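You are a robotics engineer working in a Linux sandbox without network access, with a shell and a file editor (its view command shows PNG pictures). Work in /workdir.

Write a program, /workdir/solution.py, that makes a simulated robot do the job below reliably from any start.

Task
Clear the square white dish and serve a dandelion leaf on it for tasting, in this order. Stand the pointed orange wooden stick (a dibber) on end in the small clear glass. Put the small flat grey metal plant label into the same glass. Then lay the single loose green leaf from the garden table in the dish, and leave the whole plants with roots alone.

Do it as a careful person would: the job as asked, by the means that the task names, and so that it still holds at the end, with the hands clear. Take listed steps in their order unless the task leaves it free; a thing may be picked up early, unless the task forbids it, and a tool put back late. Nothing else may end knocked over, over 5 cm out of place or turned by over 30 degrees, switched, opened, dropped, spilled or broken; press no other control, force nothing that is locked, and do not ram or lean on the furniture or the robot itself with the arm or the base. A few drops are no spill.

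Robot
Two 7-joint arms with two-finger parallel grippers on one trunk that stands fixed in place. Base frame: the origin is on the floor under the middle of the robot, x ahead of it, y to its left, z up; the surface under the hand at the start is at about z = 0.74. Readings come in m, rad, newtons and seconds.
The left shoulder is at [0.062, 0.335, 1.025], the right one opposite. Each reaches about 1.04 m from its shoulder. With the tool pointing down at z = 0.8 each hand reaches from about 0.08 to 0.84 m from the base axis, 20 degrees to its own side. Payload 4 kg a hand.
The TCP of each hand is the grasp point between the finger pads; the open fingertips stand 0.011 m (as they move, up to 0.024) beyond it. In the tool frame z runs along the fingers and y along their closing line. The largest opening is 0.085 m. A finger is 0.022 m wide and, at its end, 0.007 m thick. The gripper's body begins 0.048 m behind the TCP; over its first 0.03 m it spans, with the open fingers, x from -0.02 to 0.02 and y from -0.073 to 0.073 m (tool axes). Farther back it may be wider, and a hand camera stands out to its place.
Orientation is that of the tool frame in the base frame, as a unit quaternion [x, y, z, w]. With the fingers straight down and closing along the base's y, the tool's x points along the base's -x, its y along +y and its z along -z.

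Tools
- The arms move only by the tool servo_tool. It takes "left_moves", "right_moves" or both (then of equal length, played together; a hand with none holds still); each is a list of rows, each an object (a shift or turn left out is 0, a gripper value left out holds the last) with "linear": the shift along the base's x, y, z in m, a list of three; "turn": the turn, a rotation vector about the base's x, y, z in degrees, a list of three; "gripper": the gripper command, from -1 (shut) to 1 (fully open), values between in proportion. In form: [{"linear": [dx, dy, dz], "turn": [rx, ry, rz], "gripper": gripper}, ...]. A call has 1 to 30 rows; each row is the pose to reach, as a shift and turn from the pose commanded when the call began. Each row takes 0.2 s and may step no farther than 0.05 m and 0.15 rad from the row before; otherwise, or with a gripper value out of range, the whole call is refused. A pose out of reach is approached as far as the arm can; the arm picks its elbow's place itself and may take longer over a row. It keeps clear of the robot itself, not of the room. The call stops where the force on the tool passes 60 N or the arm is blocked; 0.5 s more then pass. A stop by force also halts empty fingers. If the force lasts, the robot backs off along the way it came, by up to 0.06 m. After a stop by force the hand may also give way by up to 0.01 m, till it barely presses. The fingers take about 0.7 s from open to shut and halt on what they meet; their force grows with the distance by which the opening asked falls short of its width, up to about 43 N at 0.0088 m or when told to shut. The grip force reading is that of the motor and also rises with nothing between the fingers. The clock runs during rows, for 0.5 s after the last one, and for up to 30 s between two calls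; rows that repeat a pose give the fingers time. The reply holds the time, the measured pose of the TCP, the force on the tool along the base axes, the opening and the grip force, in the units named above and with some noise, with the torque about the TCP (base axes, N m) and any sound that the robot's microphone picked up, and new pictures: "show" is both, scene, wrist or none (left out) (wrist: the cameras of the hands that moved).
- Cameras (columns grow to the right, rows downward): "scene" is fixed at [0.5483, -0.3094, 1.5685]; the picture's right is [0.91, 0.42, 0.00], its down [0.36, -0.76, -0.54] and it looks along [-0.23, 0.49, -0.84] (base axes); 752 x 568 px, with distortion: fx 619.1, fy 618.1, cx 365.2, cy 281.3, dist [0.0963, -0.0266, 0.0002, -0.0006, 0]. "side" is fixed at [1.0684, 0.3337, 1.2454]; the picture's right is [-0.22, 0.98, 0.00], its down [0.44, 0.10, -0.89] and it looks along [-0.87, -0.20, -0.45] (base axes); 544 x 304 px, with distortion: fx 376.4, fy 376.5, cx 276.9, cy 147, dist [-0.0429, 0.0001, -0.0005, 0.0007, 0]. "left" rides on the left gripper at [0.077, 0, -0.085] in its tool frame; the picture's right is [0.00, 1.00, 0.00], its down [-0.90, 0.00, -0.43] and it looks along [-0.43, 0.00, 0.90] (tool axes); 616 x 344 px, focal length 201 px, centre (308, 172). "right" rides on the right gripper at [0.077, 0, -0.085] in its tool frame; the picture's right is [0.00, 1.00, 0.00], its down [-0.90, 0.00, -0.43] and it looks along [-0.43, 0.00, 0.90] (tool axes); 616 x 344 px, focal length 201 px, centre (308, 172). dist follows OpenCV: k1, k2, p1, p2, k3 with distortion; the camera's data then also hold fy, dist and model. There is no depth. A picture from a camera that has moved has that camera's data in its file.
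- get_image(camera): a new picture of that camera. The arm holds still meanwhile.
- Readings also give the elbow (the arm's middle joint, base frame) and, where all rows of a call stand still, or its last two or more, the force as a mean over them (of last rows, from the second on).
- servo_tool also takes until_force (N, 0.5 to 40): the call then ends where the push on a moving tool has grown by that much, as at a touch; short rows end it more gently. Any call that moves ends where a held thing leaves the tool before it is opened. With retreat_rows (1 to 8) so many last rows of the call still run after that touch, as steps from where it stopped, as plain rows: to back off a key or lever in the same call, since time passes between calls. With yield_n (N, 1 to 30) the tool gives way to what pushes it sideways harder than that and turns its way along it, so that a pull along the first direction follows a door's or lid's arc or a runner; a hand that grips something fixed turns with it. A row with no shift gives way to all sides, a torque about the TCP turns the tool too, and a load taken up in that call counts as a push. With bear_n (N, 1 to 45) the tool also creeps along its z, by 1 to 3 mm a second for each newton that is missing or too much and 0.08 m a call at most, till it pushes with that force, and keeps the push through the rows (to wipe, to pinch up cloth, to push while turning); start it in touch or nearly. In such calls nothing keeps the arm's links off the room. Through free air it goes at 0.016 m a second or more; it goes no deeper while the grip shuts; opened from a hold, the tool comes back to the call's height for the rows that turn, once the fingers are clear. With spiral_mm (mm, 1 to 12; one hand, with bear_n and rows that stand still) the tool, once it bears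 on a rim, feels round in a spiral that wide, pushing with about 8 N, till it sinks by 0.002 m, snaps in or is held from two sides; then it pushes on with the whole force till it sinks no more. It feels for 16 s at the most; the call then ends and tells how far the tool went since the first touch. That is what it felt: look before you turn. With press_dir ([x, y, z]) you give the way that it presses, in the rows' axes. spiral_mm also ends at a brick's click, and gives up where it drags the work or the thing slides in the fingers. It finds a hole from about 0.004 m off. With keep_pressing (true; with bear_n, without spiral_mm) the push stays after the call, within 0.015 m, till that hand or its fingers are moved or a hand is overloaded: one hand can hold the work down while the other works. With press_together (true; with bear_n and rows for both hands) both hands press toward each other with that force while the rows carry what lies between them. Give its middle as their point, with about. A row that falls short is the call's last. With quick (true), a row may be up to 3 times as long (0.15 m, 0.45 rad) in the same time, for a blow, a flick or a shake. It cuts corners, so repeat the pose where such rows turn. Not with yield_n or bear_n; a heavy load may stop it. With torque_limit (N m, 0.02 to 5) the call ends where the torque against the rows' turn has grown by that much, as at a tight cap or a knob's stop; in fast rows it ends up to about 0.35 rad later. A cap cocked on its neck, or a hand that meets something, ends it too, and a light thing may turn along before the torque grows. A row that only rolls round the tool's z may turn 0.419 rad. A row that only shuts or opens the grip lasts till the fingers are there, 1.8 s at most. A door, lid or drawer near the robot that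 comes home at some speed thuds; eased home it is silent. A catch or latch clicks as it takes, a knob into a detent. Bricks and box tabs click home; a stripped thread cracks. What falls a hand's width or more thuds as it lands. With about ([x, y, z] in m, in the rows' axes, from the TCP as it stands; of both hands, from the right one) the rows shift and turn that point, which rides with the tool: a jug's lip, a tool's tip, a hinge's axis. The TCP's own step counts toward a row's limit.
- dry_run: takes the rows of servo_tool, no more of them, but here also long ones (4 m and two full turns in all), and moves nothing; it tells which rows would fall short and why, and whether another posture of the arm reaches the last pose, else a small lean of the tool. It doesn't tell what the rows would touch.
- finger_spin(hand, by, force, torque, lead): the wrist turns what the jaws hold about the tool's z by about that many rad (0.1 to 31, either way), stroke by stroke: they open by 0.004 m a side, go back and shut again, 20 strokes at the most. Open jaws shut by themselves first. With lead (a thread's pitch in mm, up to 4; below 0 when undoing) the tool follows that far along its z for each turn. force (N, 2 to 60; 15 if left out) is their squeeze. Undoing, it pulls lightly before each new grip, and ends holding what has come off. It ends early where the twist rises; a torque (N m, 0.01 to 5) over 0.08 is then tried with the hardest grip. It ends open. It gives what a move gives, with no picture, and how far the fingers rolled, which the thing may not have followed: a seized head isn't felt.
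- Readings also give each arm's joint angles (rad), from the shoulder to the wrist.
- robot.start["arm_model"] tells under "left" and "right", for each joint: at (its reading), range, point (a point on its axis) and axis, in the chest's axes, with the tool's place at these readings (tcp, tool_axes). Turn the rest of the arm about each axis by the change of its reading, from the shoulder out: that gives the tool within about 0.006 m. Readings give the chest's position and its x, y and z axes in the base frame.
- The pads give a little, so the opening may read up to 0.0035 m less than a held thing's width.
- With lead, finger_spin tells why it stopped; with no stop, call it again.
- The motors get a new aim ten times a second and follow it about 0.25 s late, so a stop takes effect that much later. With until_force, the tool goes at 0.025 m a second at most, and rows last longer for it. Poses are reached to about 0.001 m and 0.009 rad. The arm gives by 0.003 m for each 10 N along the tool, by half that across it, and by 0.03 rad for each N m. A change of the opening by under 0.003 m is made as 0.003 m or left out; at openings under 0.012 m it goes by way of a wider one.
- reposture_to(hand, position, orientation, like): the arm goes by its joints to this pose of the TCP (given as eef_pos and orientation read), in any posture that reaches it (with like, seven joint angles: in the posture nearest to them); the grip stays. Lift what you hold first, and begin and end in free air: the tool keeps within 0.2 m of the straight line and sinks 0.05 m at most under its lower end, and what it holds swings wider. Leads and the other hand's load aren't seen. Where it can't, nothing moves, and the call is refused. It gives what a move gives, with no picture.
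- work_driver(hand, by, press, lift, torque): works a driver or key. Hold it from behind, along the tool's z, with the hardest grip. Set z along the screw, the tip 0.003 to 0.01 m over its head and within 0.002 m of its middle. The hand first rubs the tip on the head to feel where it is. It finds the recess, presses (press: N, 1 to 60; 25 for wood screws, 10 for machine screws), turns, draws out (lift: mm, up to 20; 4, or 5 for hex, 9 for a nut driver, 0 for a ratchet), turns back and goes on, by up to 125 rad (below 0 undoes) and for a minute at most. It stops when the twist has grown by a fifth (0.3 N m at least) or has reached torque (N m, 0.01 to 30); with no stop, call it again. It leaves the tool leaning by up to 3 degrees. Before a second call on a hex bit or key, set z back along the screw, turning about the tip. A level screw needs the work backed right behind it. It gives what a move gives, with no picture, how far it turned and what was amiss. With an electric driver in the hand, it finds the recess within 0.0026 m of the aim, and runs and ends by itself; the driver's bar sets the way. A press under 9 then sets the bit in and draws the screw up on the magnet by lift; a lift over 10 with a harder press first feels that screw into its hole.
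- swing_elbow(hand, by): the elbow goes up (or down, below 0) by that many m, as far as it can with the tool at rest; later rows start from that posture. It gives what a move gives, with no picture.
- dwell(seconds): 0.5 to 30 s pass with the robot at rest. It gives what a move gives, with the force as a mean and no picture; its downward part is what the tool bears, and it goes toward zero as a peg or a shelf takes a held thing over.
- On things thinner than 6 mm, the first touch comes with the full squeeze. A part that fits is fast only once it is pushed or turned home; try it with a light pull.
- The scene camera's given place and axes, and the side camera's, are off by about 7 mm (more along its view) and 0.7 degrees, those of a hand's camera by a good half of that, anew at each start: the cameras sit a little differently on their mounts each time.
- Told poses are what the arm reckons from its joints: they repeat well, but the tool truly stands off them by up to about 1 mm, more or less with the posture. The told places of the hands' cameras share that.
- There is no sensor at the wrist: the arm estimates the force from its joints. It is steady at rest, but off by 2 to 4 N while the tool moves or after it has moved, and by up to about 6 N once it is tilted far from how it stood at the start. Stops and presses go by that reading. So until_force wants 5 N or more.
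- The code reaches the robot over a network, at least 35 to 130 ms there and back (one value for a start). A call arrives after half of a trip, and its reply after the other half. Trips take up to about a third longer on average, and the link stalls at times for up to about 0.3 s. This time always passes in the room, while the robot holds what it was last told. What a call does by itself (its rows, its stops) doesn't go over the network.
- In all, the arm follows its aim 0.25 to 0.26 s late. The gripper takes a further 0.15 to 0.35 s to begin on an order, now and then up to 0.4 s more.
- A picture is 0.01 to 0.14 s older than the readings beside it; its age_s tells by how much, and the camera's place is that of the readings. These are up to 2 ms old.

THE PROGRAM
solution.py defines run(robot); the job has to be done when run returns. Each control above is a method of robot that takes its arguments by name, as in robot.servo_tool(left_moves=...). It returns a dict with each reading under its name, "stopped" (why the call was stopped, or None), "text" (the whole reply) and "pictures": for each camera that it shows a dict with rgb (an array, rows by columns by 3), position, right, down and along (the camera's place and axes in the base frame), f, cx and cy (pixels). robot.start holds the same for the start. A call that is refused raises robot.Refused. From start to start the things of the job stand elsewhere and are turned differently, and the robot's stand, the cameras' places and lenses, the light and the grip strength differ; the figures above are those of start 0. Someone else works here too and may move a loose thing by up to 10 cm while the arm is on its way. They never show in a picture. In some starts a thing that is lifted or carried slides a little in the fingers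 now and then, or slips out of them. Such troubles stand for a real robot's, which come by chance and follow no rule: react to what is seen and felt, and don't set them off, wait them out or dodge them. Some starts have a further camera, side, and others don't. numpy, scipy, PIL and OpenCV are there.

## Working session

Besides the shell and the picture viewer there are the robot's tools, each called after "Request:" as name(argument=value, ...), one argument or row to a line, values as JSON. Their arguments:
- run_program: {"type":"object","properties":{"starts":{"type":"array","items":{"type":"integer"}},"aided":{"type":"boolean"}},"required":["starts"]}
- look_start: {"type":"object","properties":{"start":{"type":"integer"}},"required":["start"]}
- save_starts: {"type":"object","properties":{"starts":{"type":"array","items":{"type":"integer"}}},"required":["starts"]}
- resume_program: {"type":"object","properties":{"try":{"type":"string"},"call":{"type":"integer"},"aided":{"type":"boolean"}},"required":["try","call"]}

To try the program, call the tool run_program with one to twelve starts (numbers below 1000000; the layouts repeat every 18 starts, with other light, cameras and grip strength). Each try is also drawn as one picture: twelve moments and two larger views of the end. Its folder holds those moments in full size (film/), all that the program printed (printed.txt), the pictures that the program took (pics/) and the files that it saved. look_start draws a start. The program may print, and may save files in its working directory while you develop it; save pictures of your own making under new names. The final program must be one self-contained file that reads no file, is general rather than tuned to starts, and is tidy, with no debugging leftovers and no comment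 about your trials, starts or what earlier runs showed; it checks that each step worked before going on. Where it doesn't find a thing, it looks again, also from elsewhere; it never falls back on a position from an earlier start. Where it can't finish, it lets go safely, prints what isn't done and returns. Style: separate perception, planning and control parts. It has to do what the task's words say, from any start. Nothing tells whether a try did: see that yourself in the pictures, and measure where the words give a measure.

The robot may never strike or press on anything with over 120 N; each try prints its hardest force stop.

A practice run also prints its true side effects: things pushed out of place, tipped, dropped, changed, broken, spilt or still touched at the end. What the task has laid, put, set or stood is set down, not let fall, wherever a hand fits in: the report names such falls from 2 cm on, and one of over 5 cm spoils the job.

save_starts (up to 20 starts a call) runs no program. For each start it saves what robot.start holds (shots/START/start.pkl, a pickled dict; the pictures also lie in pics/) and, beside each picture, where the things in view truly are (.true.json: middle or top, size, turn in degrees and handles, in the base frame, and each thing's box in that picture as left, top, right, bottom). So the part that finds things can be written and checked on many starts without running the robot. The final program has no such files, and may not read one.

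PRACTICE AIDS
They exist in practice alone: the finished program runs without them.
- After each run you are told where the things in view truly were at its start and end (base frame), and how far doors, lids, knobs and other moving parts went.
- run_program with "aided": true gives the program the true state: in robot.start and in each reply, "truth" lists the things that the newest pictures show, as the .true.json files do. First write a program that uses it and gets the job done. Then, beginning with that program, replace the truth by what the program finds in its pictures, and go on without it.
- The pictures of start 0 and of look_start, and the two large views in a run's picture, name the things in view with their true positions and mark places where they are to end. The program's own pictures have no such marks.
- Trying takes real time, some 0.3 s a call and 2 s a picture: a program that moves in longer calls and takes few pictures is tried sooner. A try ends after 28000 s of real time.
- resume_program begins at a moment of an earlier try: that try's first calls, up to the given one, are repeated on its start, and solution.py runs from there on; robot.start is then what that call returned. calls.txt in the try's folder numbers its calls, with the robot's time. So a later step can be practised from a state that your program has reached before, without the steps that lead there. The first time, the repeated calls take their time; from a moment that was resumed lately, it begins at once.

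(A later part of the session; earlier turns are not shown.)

```bash
cd /workdir; sed -n 1,560p main.py
```

```text
"""Clear the dish (dibber, then label, into the glass) and serve the loose leaf on it.

The left hand does the job and its camera does the looking.  Parts: geometry, perception,
planning, control, and the job itself.  Lengths are in metres, angles in degrees.
"""
import contextlib
import copy
import functools
import itertools
import math
from dataclasses import dataclass

import cv2
import numpy as np
from scipy import ndimage, optimize
from scipy.spatial.transform import Rotation

# ======================================================================================
# Geometry
# ======================================================================================

UP = np.array([0.0, 0.0, 1.0])


def unit(v):
    v = np.asarray(v, float)
    return v / np.maximum(np.linalg.norm(v, axis=-1, keepdims=True), 1e-12)


def direction(yaw, elevation=0.0):
    a, e = math.radians(yaw), math.radians(elevation)
    return np.array([math.cos(a) * math.cos(e), math.sin(a) * math.cos(e), math.sin(e)])


def yaw_of(v):
    return math.degrees(math.atan2(v[1], v[0]))


def elevation_of(v):
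    return math.degrees(math.atan2(v[2], math.hypot(v[0], v[1])))


def wrap(angle, period=360.0):
    return (angle + period / 2) % period - period / 2


def turn(axis, angle):
    return Rotation.from_rotvec(unit(axis) * math.radians(angle)).as_matrix()


def turn_onto(a, b):
    """The smallest rotation that takes direction a to direction b."""
    return Rotation.align_vectors([b], [a])[0].as_matrix()


def at_height(p, z):
    return np.array([p[0], p[1], z], float)


def flat_distance(a, b):
    return math.hypot(a[0] - b[0], a[1] - b[1])


def tool(heading, tilt=0.0):
    """Tool axes with the camera looking toward `heading`; `tilt` points the fingers that way."""
    return turn(UP, heading) @ turn([0, 1, 0], 180.0 - tilt)


@dataclass
class Pose:
    pos: np.ndarray
    rot: np.ndarray

    def to_base(self, points):
        return np.asarray(points) @ self.rot.T + self.pos

    def to_tool(self, points):
        return (np.asarray(points) - self.pos) @ self.rot

    def shifted(self, shift):
        return Pose(self.pos + shift, self.rot)

    def backed(self, distance):
        return self.shifted(-distance * self.rot[:, 2])

    def near(self, other, distance, angle):
        swing = Rotation.from_matrix(self.rot @ other.rot.T).magnitude()
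        return np.linalg.norm(self.pos - other.pos) < distance and swing < math.radians(angle)

    def heading(self, near=180.0):
        """The tool's twist about the vertical, counted in the turn that lies nearest to `near`."""
        q = Rotation.from_matrix(self.rot @ tool(0).T).as_quat()
        return near + wrap(2 * math.degrees(math.atan2(q[2], q[3])) - near)


def placing(rot, tool_point, target):
    """The pose with axes `rot` that puts a point given in the tool frame at `target`."""
    return Pose(np.asarray(target, float) - rot @ np.asarray(tool_point, float), rot)


def interpolate(poses, heading, step, turn_step):
    """Poses along a path, at most a step apart, without the first.

    `heading` is that of the first pose as the wrist is wound; larger turns go by way of the
    heading 180, which is the middle of the wrist's range.
    """
    out = []
    for a, b in zip(poses, poses[1:]):
        goal = b.heading(near=heading)
        if abs(goal - heading) > 10 and abs(goal - 180) > 180:
            goal = b.heading()
        leans = [Rotation.from_matrix(tool(h).T @ p.rot).as_rotvec() for h, p in ((heading, a), (goal, b))]
        sweep = abs(goal - heading) + math.degrees(np.linalg.norm(leans[1] - leans[0]))
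        count = max(1, math.ceil(np.linalg.norm(b.pos - a.pos) / step), math.ceil(sweep / turn_step))
        for t in np.arange(1, count + 1) / count:
            lean = Rotation.from_rotvec(leans[0] + t * (leans[1] - leans[0])).as_matrix()
            out.append(Pose(a.pos + t * (b.pos - a.pos), tool(heading + t * (goal - heading)) @ lean))
        heading = goal
    return out


# ---- The things, with their sizes; heights count from the table ----

TABLE, TABLE_RADIUS = 0.74, 0.70
DISH_HALF, DISH_CORNER, DISH_RIM, DISH_FLOOR = 0.0625, 0.018, 0.016, 0.0057
GLASS_RADIUS, GLASS_RIM, GLASS_FLOOR = 0.027, 0.058, 0.009
DIBBER_LENGTH = 0.127
DIBBER_PROFILE = 0.001 * np.array([[0, 2, 4, 8, 14, 22, 30, 40, 50, 55, 60, 80, 100, 118, 124, 127],
                                   [0, 4.7, 6.2, 7.8, 8.8, 9.2, 9, 7.7, 6.3, 7.7, 7.2, 6.8, 5.6, 4.3, 2.8, 0]])
DIBBER_BALANCE = -0.010   # its centre of gravity lies toward the handle
LABEL_LENGTH, LABEL_WIDTH = 0.058, 0.010
LEAF_LENGTH = 0.137
LEAF_GRIP = 0.044    # how far from its middle, toward the stem's end, the leaf is held


def dibber_radius(offset):
    """The dibber's radius at a distance from its middle toward its tip."""
    return np.interp(offset + DIBBER_LENGTH / 2, *DIBBER_PROFILE)


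@dataclass
class Rod:
    """A long thing: its middle and its direction (for dibber and leaf, toward the tip)."""
    centre: np.ndarray
    axis: np.ndarray

    def at(self, offset):
        return self.centre + np.multiply.outer(offset, self.axis)

    def into(self, pose):
        return Rod(pose.to_tool(self.centre), self.axis @ pose.rot)

    def out_of(self, pose):
        return Rod(pose.to_base(self.centre), pose.rot @ self.axis)

    def reversed(self):
        return Rod(self.centre, -self.axis)


def centred(held):
    """A thing in the tool frame once the pads have closed on it."""
    return Rod(held.centre * [1, 0, 1], unit(held.axis * [1, 0, 1]))


def carried(pose, before, after):
    """The pose that goes along with a thing as it shifts, turns about the vertical and tips."""
    swing = turn(UP, yaw_of(after.axis) - yaw_of(before.axis))
    swing = turn_onto(swing @ before.axis, after.axis) @ swing
    return Pose(after.centre + swing @ (pose.pos - before.centre), swing @ pose.rot)


@dataclass
class Dish:
    centre: np.ndarray   # on the table
    yaw: float

    def outside(self, points):
        """How far points lie beyond the rim, seen from above; negative inside."""
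        local = np.abs((np.asarray(points) - self.centre) @ turn(UP, self.yaw))[..., :2]
        local -= DISH_HALF - DISH_CORNER
        return np.linalg.norm(np.maximum(local, 0), axis=-1) + np.minimum(local.max(-1), 0) - DISH_CORNER

    def surface(self, points):
        """The height of the dish, or else of the table, under the points."""
        return self.centre[2] + np.interp(self.outside(points), [-0.0095, -0.004, -0.001, 0.0],
                                          [DISH_FLOOR, DISH_RIM, DISH_RIM, 0.0])


@dataclass
class Column:
    """An upright round thing."""
    centre: np.ndarray   # on the table
    radius: float
    height: float

    def covers(self, points, margin=0.0):
        return np.linalg.norm(points[..., :2] - self.centre[:2], axis=-1) < self.radius + margin

    def distance(self, points, hollow=False):
        local = points - self.centre
        out = np.hypot(local[..., 0], local[..., 1]) - self.radius
        out, above = (np.abs(out) - 0.001 if hollow else out), local[..., 2] - self.height
        return np.hypot(np.maximum(out, 0), np.maximum(above, 0)) + np.minimum(np.maximum(out, above), 0)


# ---- The hand's shape, in the tool frame ----

FULL_OPENING = 0.085
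FINGER_TIP = 0.024
LENS = np.array([0.077, 0.0, -0.085])


def low_edge(tilt):
    """The middle of the fingers' lowest edge when the tool is tilted."""
    return np.array([math.copysign(0.011, tilt), 0.0, FINGER_TIP])


def finger_tip(width):
    """How far the fingertips stand beyond the TCP; they draw back as they open."""
    return FINGER_TIP - 0.013 * (max(width - 0.03, 0.0) / (FULL_OPENING - 0.03)) ** 2


def gripper_boxes(width):
    """Boxes (x, y and z ranges) that enclose the fingers and their links."""
    half, tip = width / 2, finger_tip(width)
    boxes = [((-0.011, 0.011), (half, half + 0.008), (tip - 0.004, tip)),
             ((-0.011, 0.011), (half, half + 0.013), (tip - 0.037, tip - 0.004)),
             ((-0.020, 0.020), (half, half + 0.026), (-0.075, tip - 0.040)),
             ((-0.022, 0.022), (0.0, 0.045), (-0.095, -0.054))]
    outer = np.linspace(half + 0.030, max(0.067, half + 0.031), 6)
    back = np.linspace(tip - 0.037, -0.075, 7)
    boxes += [((-0.016, 0.016), (half, y), (low, high)) for y, high, low in zip(outer, back, back[1:])]
    return boxes + [(x, (-y[1], -y[0]), z) for x, y, z in boxes]


WRIST_BOXES = [((-0.057, -0.030), (-0.018, 0.018), (-0.120, -0.080)),
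               ((0.065, 0.103), (-0.015, 0.015), (-0.118, -0.078)),
               ((0.038, 0.088), (-0.046, 0.046), (-0.165, -0.135)),
               ((-0.042, 0.042), (-0.042, 0.042), (-0.360, -0.095))]


# ======================================================================================
# Perception
# ======================================================================================

WOOD = np.array([135.0, 118.0, 106.0])   # pictures are balanced so that the table has this colour


@dataclass
class Calibration:
    """What the pictures tell about the hand camera's mount and its colours."""
    shift: np.ndarray
    twist: np.ndarray
    gains: np.ndarray


class View:
    """One picture of the hand camera together with the place it was taken from."""

    def __init__(self, picture, pose, width, calibration):
        self.picture, self.pose, self.width = picture, pose, width
        self.raw = np.asarray(picture["rgb"], np.float32)
        self.focal = np.array([picture["f"], picture.get("fy", picture["f"])], float)
        self.centre = np.array([picture["cx"], picture["cy"]], float) - 0.5
        if picture.get("dist") is not None:
            matrix = np.vstack([np.c_[np.diag(self.focal), self.centre], UP])
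            self.raw = cv2.undistort(self.raw, matrix, np.array(picture["dist"], float))
        self.calibrate(calibration)
        self.open = self.unhidden()

    def calibrate(self, calibration):
        p, rot = self.picture, self.pose.rot
        self.position = np.array(p["position"]) + rot @ calibration.shift
        self.axes = Rotation.from_rotvec(rot @ calibration.twist).apply([p["right"], p["down"], p["along"]])
        self.rgb = self.raw * calibration.gains.astype(np.float32)

    def project(self, points):
        local = (np.asarray(points) - self.position) @ self.axes.T
        return local[..., :2] / np.maximum(local[..., 2:], 1e-3) * self.focal + self.centre

    def unhidden(self):
        """1 where the picture shows the room, 0 where it shows the gripper."""
        mask = np.ones(self.raw.shape[:2], np.uint8)
        for box in gripper_boxes(self.width):
            corners = self.project(self.pose.to_base(list(itertools.product(*box))))
            cv2.fillConvexPoly(mask, cv2.convexHull(corners.round().astype(np.int32)), 0)
        return cv2.erode(mask, np.ones((5, 5), np.uint8)).astype(np.float32)

    def sample(self, image, points):
        """The image's values at a 2-D array of points, and which of the points are in sight."""
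        pixels = self.project(points).astype(np.float32)
        values = cv2.remap(image, pixels, None, cv2.INTER_LINEAR, borderMode=cv2.BORDER_REPLICATE)
        return values, cv2.remap(self.open, pixels, None, cv2.INTER_LINEAR) > 0.99


class Grid:
    """A level lattice of points; pictures are mapped onto it to be seen from straight above."""

    def __init__(self, centre, half, cell):
        self.cell = cell
        x, y = (c + cell * np.arange(-round(h / cell), round(h / cell) + 1)
                for c, h in zip(centre, np.broadcast_to(half, 2)))
        self.xy = np.stack(np.meshgrid(x, y, indexing="ij"), -1)

    def at(self, z):
        return np.dstack([self.xy, np.full(self.xy.shape[:2], z)])

    def blur(self, image, sigma):
        return cv2.GaussianBlur(image.astype(np.float32), (0, 0), sigma / self.cell)

    def mean(self, views, feature, heights):
        """The mean of feature(rgb) over the views and heights, and how many views saw each cell."""
        total, count = 0.0, 0.0
        for view in views:
            image = feature(view.rgb).astype(np.float32)
            for z in heights:
                values, seen = view.sample(image, self.at(z))
                total, count = total + values * seen, count + seen
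        return (total / np.maximum(count, 1)).astype(np.float32), count / len(heights)


WORK_AREA = Grid((0.55, 0.12), (0.37, 0.56), 0.002)


def grey(rgb):
    return rgb.mean(-1)


def calibrate(views, calibration):
    """Balance the colours, and correct the camera's mount until all views show one table top."""
    grid = Grid((0.55, 0.12), (0.25, 0.40), 0.002)
    points, colours = grid.at(TABLE), []
    for view in views:
        values, seen = view.sample(view.raw, points)
        colours.append(values[seen])
    gains = WOOD / np.median(np.concatenate(colours), 0)
    spread = np.array([0.005, 0.005, 0.01, 0.008, 0.008, 0.008])
    origin = np.r_[calibration.shift, calibration.twist]
    state = origin.copy()
    for blur in (0.008, 0.008, 0.006, 0.004, 0.004, 0.003, 0.003, 0.002, 0.002, 0.002, 0.002):
        calibration = Calibration(state[:3], state[3:], gains)
        images, slopes, weights = [], [], []
        for view in views:
            view.calibrate(calibration)
            image, seen = view.sample(np.log(grey(view.rgb) + 20), points)
            images.append(grid.blur(image, blur) - grid.blur(image, 3 * blur))
            rays = points - view.position
            gx, gy = np.gradient(images[-1], grid.cell)
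            normal = np.dstack([gx, gy, -(gx * rays[..., 0] + gy * rays[..., 1]) / rays[..., 2]])
            slopes.append(np.dstack([normal @ view.pose.rot, np.cross(rays, normal) @ view.pose.rot]))
            weights.append((grid.blur(seen, 2 * blur) > 0.95) * unit(rays)[..., 2] ** 4)
        information, pull = np.diag(spread ** -2.0), (origin - state) / spread ** 2
        for i, j in itertools.combinations(range(len(views)), 2):
            error = images[i] - images[j]
            noise = grid.blur(error ** 2, 0.012) + 1e-5
            mismatch = noise / (grid.blur(images[i] ** 2 + images[j] ** 2, 0.012) + 1e-5)
            weight = np.minimum(weights[i], weights[j]) * np.exp(-4 * mismatch) / noise * 0.01
            used = weight > 1e-3
            slope = (slopes[i] - slopes[j])[used]
            information += (slope.T * weight[used]) @ slope
            pull += slope.T @ (weight * error)[used]
        state = state + np.linalg.solve(information, pull)
    calibration = Calibration(state[:3], state[3:], gains)
    for view in views:
        view.calibrate(calibration)
    return calibration


# ---- Colours ----

def tints(rgb):
    red, green, blue = np.moveaxis(np.log(rgb + 4), -1, 0)
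    return red - green, green - blue, grey(rgb)


def colour_class(redness, yellowness, brightness):
    def mask(rgb):
        bounds = (redness, yellowness, brightness)
        return np.all([(v > low) & (v < high) for v, (low, high) in zip(tints(rgb), bounds)], 0)
    return mask


is_orange = colour_class((0.26, 0.60), (0.36, 1.1), (60, 255))
is_white = colour_class((-0.06, 0.09), (-0.12, 0.07), (165, 999))
is_wood = colour_class((0.095, 0.26), (0.02, 0.24), (45, 240))
is_leaf = colour_class((-0.70, -0.08), (0.28, 2.0), (55, 255))
is_twine = colour_class((-0.30, -0.02), (0.02, 0.30), (15, 110))
is_bowl = colour_class((0.18, 0.50), (0.28, 1.1), (50, 220))
is_pole = colour_class((0.33, 0.80), (0.10, 0.38), (25, 120))


def orangeness(rgb):
    return np.clip((rgb[..., 0] - rgb[..., 2] - 25) / 85, 0, 1) * (tints(rgb)[0] > 0.12)


def whiteness(rgb):
    return np.clip((rgb.min(-1) - 100) / 110, 0, 1)


def label_likeness(rgb):
    redness, yellowness, brightness = tints(cv2.GaussianBlur(rgb, (0, 0), 0.7))
    too_dark, too_bright = np.log(105 / (brightness + 4)), np.log((brightness + 4) / 145)
    misses = [np.abs(redness - 0.03) / 0.045, yellowness / 0.04, too_dark / 0.3, too_bright / 0.14]
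    return np.exp(-0.5 * (np.maximum(misses, 0) ** 2).sum(0))


def likeness_to(colour):
    def likeness(rgb):
        (redness, yellowness, brightness), own = tints(cv2.GaussianBlur(rgb, (0, 0), 0.6)), tints(colour)
        misses = [redness - own[0], yellowness - own[1], np.log((brightness + 4) / (own[2] + 4)) / 3]
        return np.exp(-0.5 * np.square(misses).sum(0) / 0.04 ** 2)
    return likeness


def darkness(rgb):
    return -np.log(grey(rgb) + 20)


# ---- Searching and fitting ----

def match_shape(grid, image, outside, reach, yaws=(0.0,), border=0.012):
    """For each cell, how well the image shows a shape there (inside less border), and at what yaw.

    outside(along, across) is the distance from the shape's outline, negative within.
    """
    offsets = Grid((0, 0), reach + border, grid.cell).at(0.0)
    scores = []
    for yaw in yaws:
        distance = outside(offsets @ direction(yaw), offsets @ direction(yaw + 90))
        inner, outer = distance < 0, (distance > grid.cell) & (distance < border)
        kernel = (inner / inner.sum() - outer / outer.sum()).astype(np.float32)
        scores.append(cv2.filter2D(image, -1, kernel, borderType=cv2.BORDER_CONSTANT))
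    return np.max(scores, 0), np.asarray(yaws)[np.argmax(scores, 0)]


def bar(length, width):
    return lambda along, across: np.maximum(np.abs(along) - length / 2, np.abs(across) - width / 2)


def peak(score):
    return np.unravel_index(np.argmax(score), score.shape)


def outline_contrast(views, images, outline, parameters, gap):
    """By how much the images are brighter just inside an outline than just outside, where it is in sight.

    outline(parameters, view) gives points and their outward normals.
    """
    total, count, size = 0.0, 0, 0
    for view, image in zip(views, images):
        points, normals = outline(parameters, view)
        values, seen = view.sample(image, np.stack([points - gap * normals, points + gap * normals]))
        steps = (values[0] - values[1])[seen.all(0)]
        total, count, size = total + steps.sum(), count + len(steps), len(points)
    return total / max(count, 0.3 * size)


def fit_outline(views, feature, outline, starts, scale, gaps):
    """The parameters whose outline shows the most contrast in feature(rgb), and that contrast."""
    contrast = functools.partial(outline_contrast, views, [feature(v.rgb).astype(np.float32) for v in views], outline)
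    best = max((np.array(start, float) for start in starts), key=lambda p: contrast(p, gaps[0]))
    for gap in gaps:
        simplex = best + np.vstack([np.zeros(len(best)), np.diag(scale)]) * gap / gaps[0]
        best = optimize.minimize(lambda p: -contrast(p, gap) - contrast(p, 0.5 * gap), best, method="Nelder-Mead",
                                 options={"initial_simplex": simplex, "maxfev": 70 * len(best),
                                          "xatol": 1e-4, "fatol": 1e-4}).x
    return best, contrast(best, gaps[-1])


def steepest(views, point, count):
    """The views that see the point from nearest and most nearly straight above."""
    def rank(view):
        ray = view.position - point
        seen = view.sample(view.open, Grid(point[:2], 0.04, 0.02).at(point[2]))[1].mean()
        return seen ** 2 * unit(ray)[2] ** 4 / np.linalg.norm(ray)
    return sorted(views, key=rank, reverse=True)[:count]


# ---- The table ----

def find_table(views):
    """The round table top, from the part of its edge that faces the robot."""
    normals = np.array([direction(yaw) for yaw in range(130, 231, 2)])
    starts = itertools.product(np.arange(0.8, 1.11, 0.03), np.arange(-0.2, 0.21, 0.05))
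    best, _ = fit_outline(views, is_wood, lambda p, _: (at_height(p, TABLE) + TABLE_RADIUS * normals, normals),
                          starts, [0.02, 0.02], gaps=(0.04, 0.01))
    return Column(at_height(best, TABLE), TABLE_RADIUS, 0.0)


# ---- The dish ----

def dish_outline(parameters, _, sides=(0, 1, 2, 3)):
    x, y, yaw = parameters
    straight = DISH_HALF - DISH_CORNER
    points, normals = [], []
    for side in sides:
        normal, along = direction(yaw + 90 * side), direction(yaw + 90 * side + 90)
        points.append(DISH_HALF * normal + np.outer(np.linspace(-straight, straight, 15), along))
        normals.append(np.tile(normal, (15, 1)))
    return np.vstack(points) + [x, y, TABLE + DISH_RIM], np.vstack(normals)


def fit_dish(views, start):
    """The dish near the start (x, y, yaw), and how clearly the fainter pair of its sides shows."""
    views = steepest(views, at_height(start, TABLE), 2)
    starts = Grid(start[:2], 0.025, 0.005).at(start[2]).reshape(-1, 3)
    best, _ = fit_outline(views, whiteness, dish_outline, starts, [0.004, 0.004, 4], gaps=(0.005, 0.002))
    images = [whiteness(view.rgb) for view in views]
    contrast = min(outline_contrast(views, images, functools.partial(dish_outline, sides=pair), best, 0.002)
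                   for pair in ((0, 2), (1, 3)))
    return Dish(at_height(best, TABLE), best[2]), contrast


def find_dish(views, grid, known=None):
    """The white square.  Only near its known place may it be partly hidden: larger white things lie about too."""
    image, seen = grid.mean(views, is_white, [TABLE + DISH_RIM])
    groups, _ = ndimage.label((image > 0.5) | (seen < 0.5))
    possible, starts = np.bincount(groups.ravel())[groups] * grid.cell ** 2 < 0.022, []
    if known:
        possible |= known.outside(grid.at(0.0)) < 0.11
        starts.append([*known.centre[:2], known.yaw])
    shape = Dish(np.zeros(3), 0.0)
    score, yaws = match_shape(grid, image * possible, lambda a, b: shape.outside(np.dstack([a, b, 0 * a])), 0.085,
                              np.arange(0, 90, 7.5), border=0.02)
    cell = peak(score)
    if score[cell] > 0.35:
        starts.append([*grid.xy[cell], yaws[cell]])
    dish, contrast = max((fit_dish(views, start) for start in starts), key=lambda fit: fit[1], default=(None, 0))
    return dish if contrast > 0.3 else None


# ---- The glass ----

def ring_scores(views, grid):
    """How much each cell looks like the middle of the glass's rim, a thin dark circle."""
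    def shifted(image, offset):
        matrix = np.float32([[1, 0, -offset[1] / grid.cell], [0, 1, -offset[0] / grid.cell]])
        return cv2.warpAffine(image, matrix, image.shape[::-1])

    def beside(image, offset):
        return np.array([shifted(image, offset), shifted(image, -offset)])

    single, total, count = len(views) == 1, 0.0, 0.0
    for view in views:
        points = grid.at(TABLE + GLASS_RIM)
        image, seen = view.sample(darkness(view.rgb), points)
        image = grid.blur(image, 0.0007)
        steepness = 1 if single else unit(points - view.position)[..., 2] ** 6
        weight = (ndimage.binary_erosion(seen, iterations=3) * steepness).astype(np.float32)
        for yaw in np.arange(0, 180, 11.25):
            radial = direction(yaw)
            crossing = np.maximum(image - beside(image, 0.003 * direction(yaw + 90)).mean(0), 0)
            ridge = image - beside(image, 0.003 * radial).max(0) - crossing
            ridge = np.clip(beside(ridge, 0.0006 * radial).max(0) / 0.04, 0, 1) * weight
            total += beside(ridge, GLASS_RADIUS * radial).sum(0)
            count += beside(weight, GLASS_RADIUS * radial).sum(0)
    return total / (32.0 if single else count + 6.0)


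def glass_candidates(views, grid, others, count, known=None):
```

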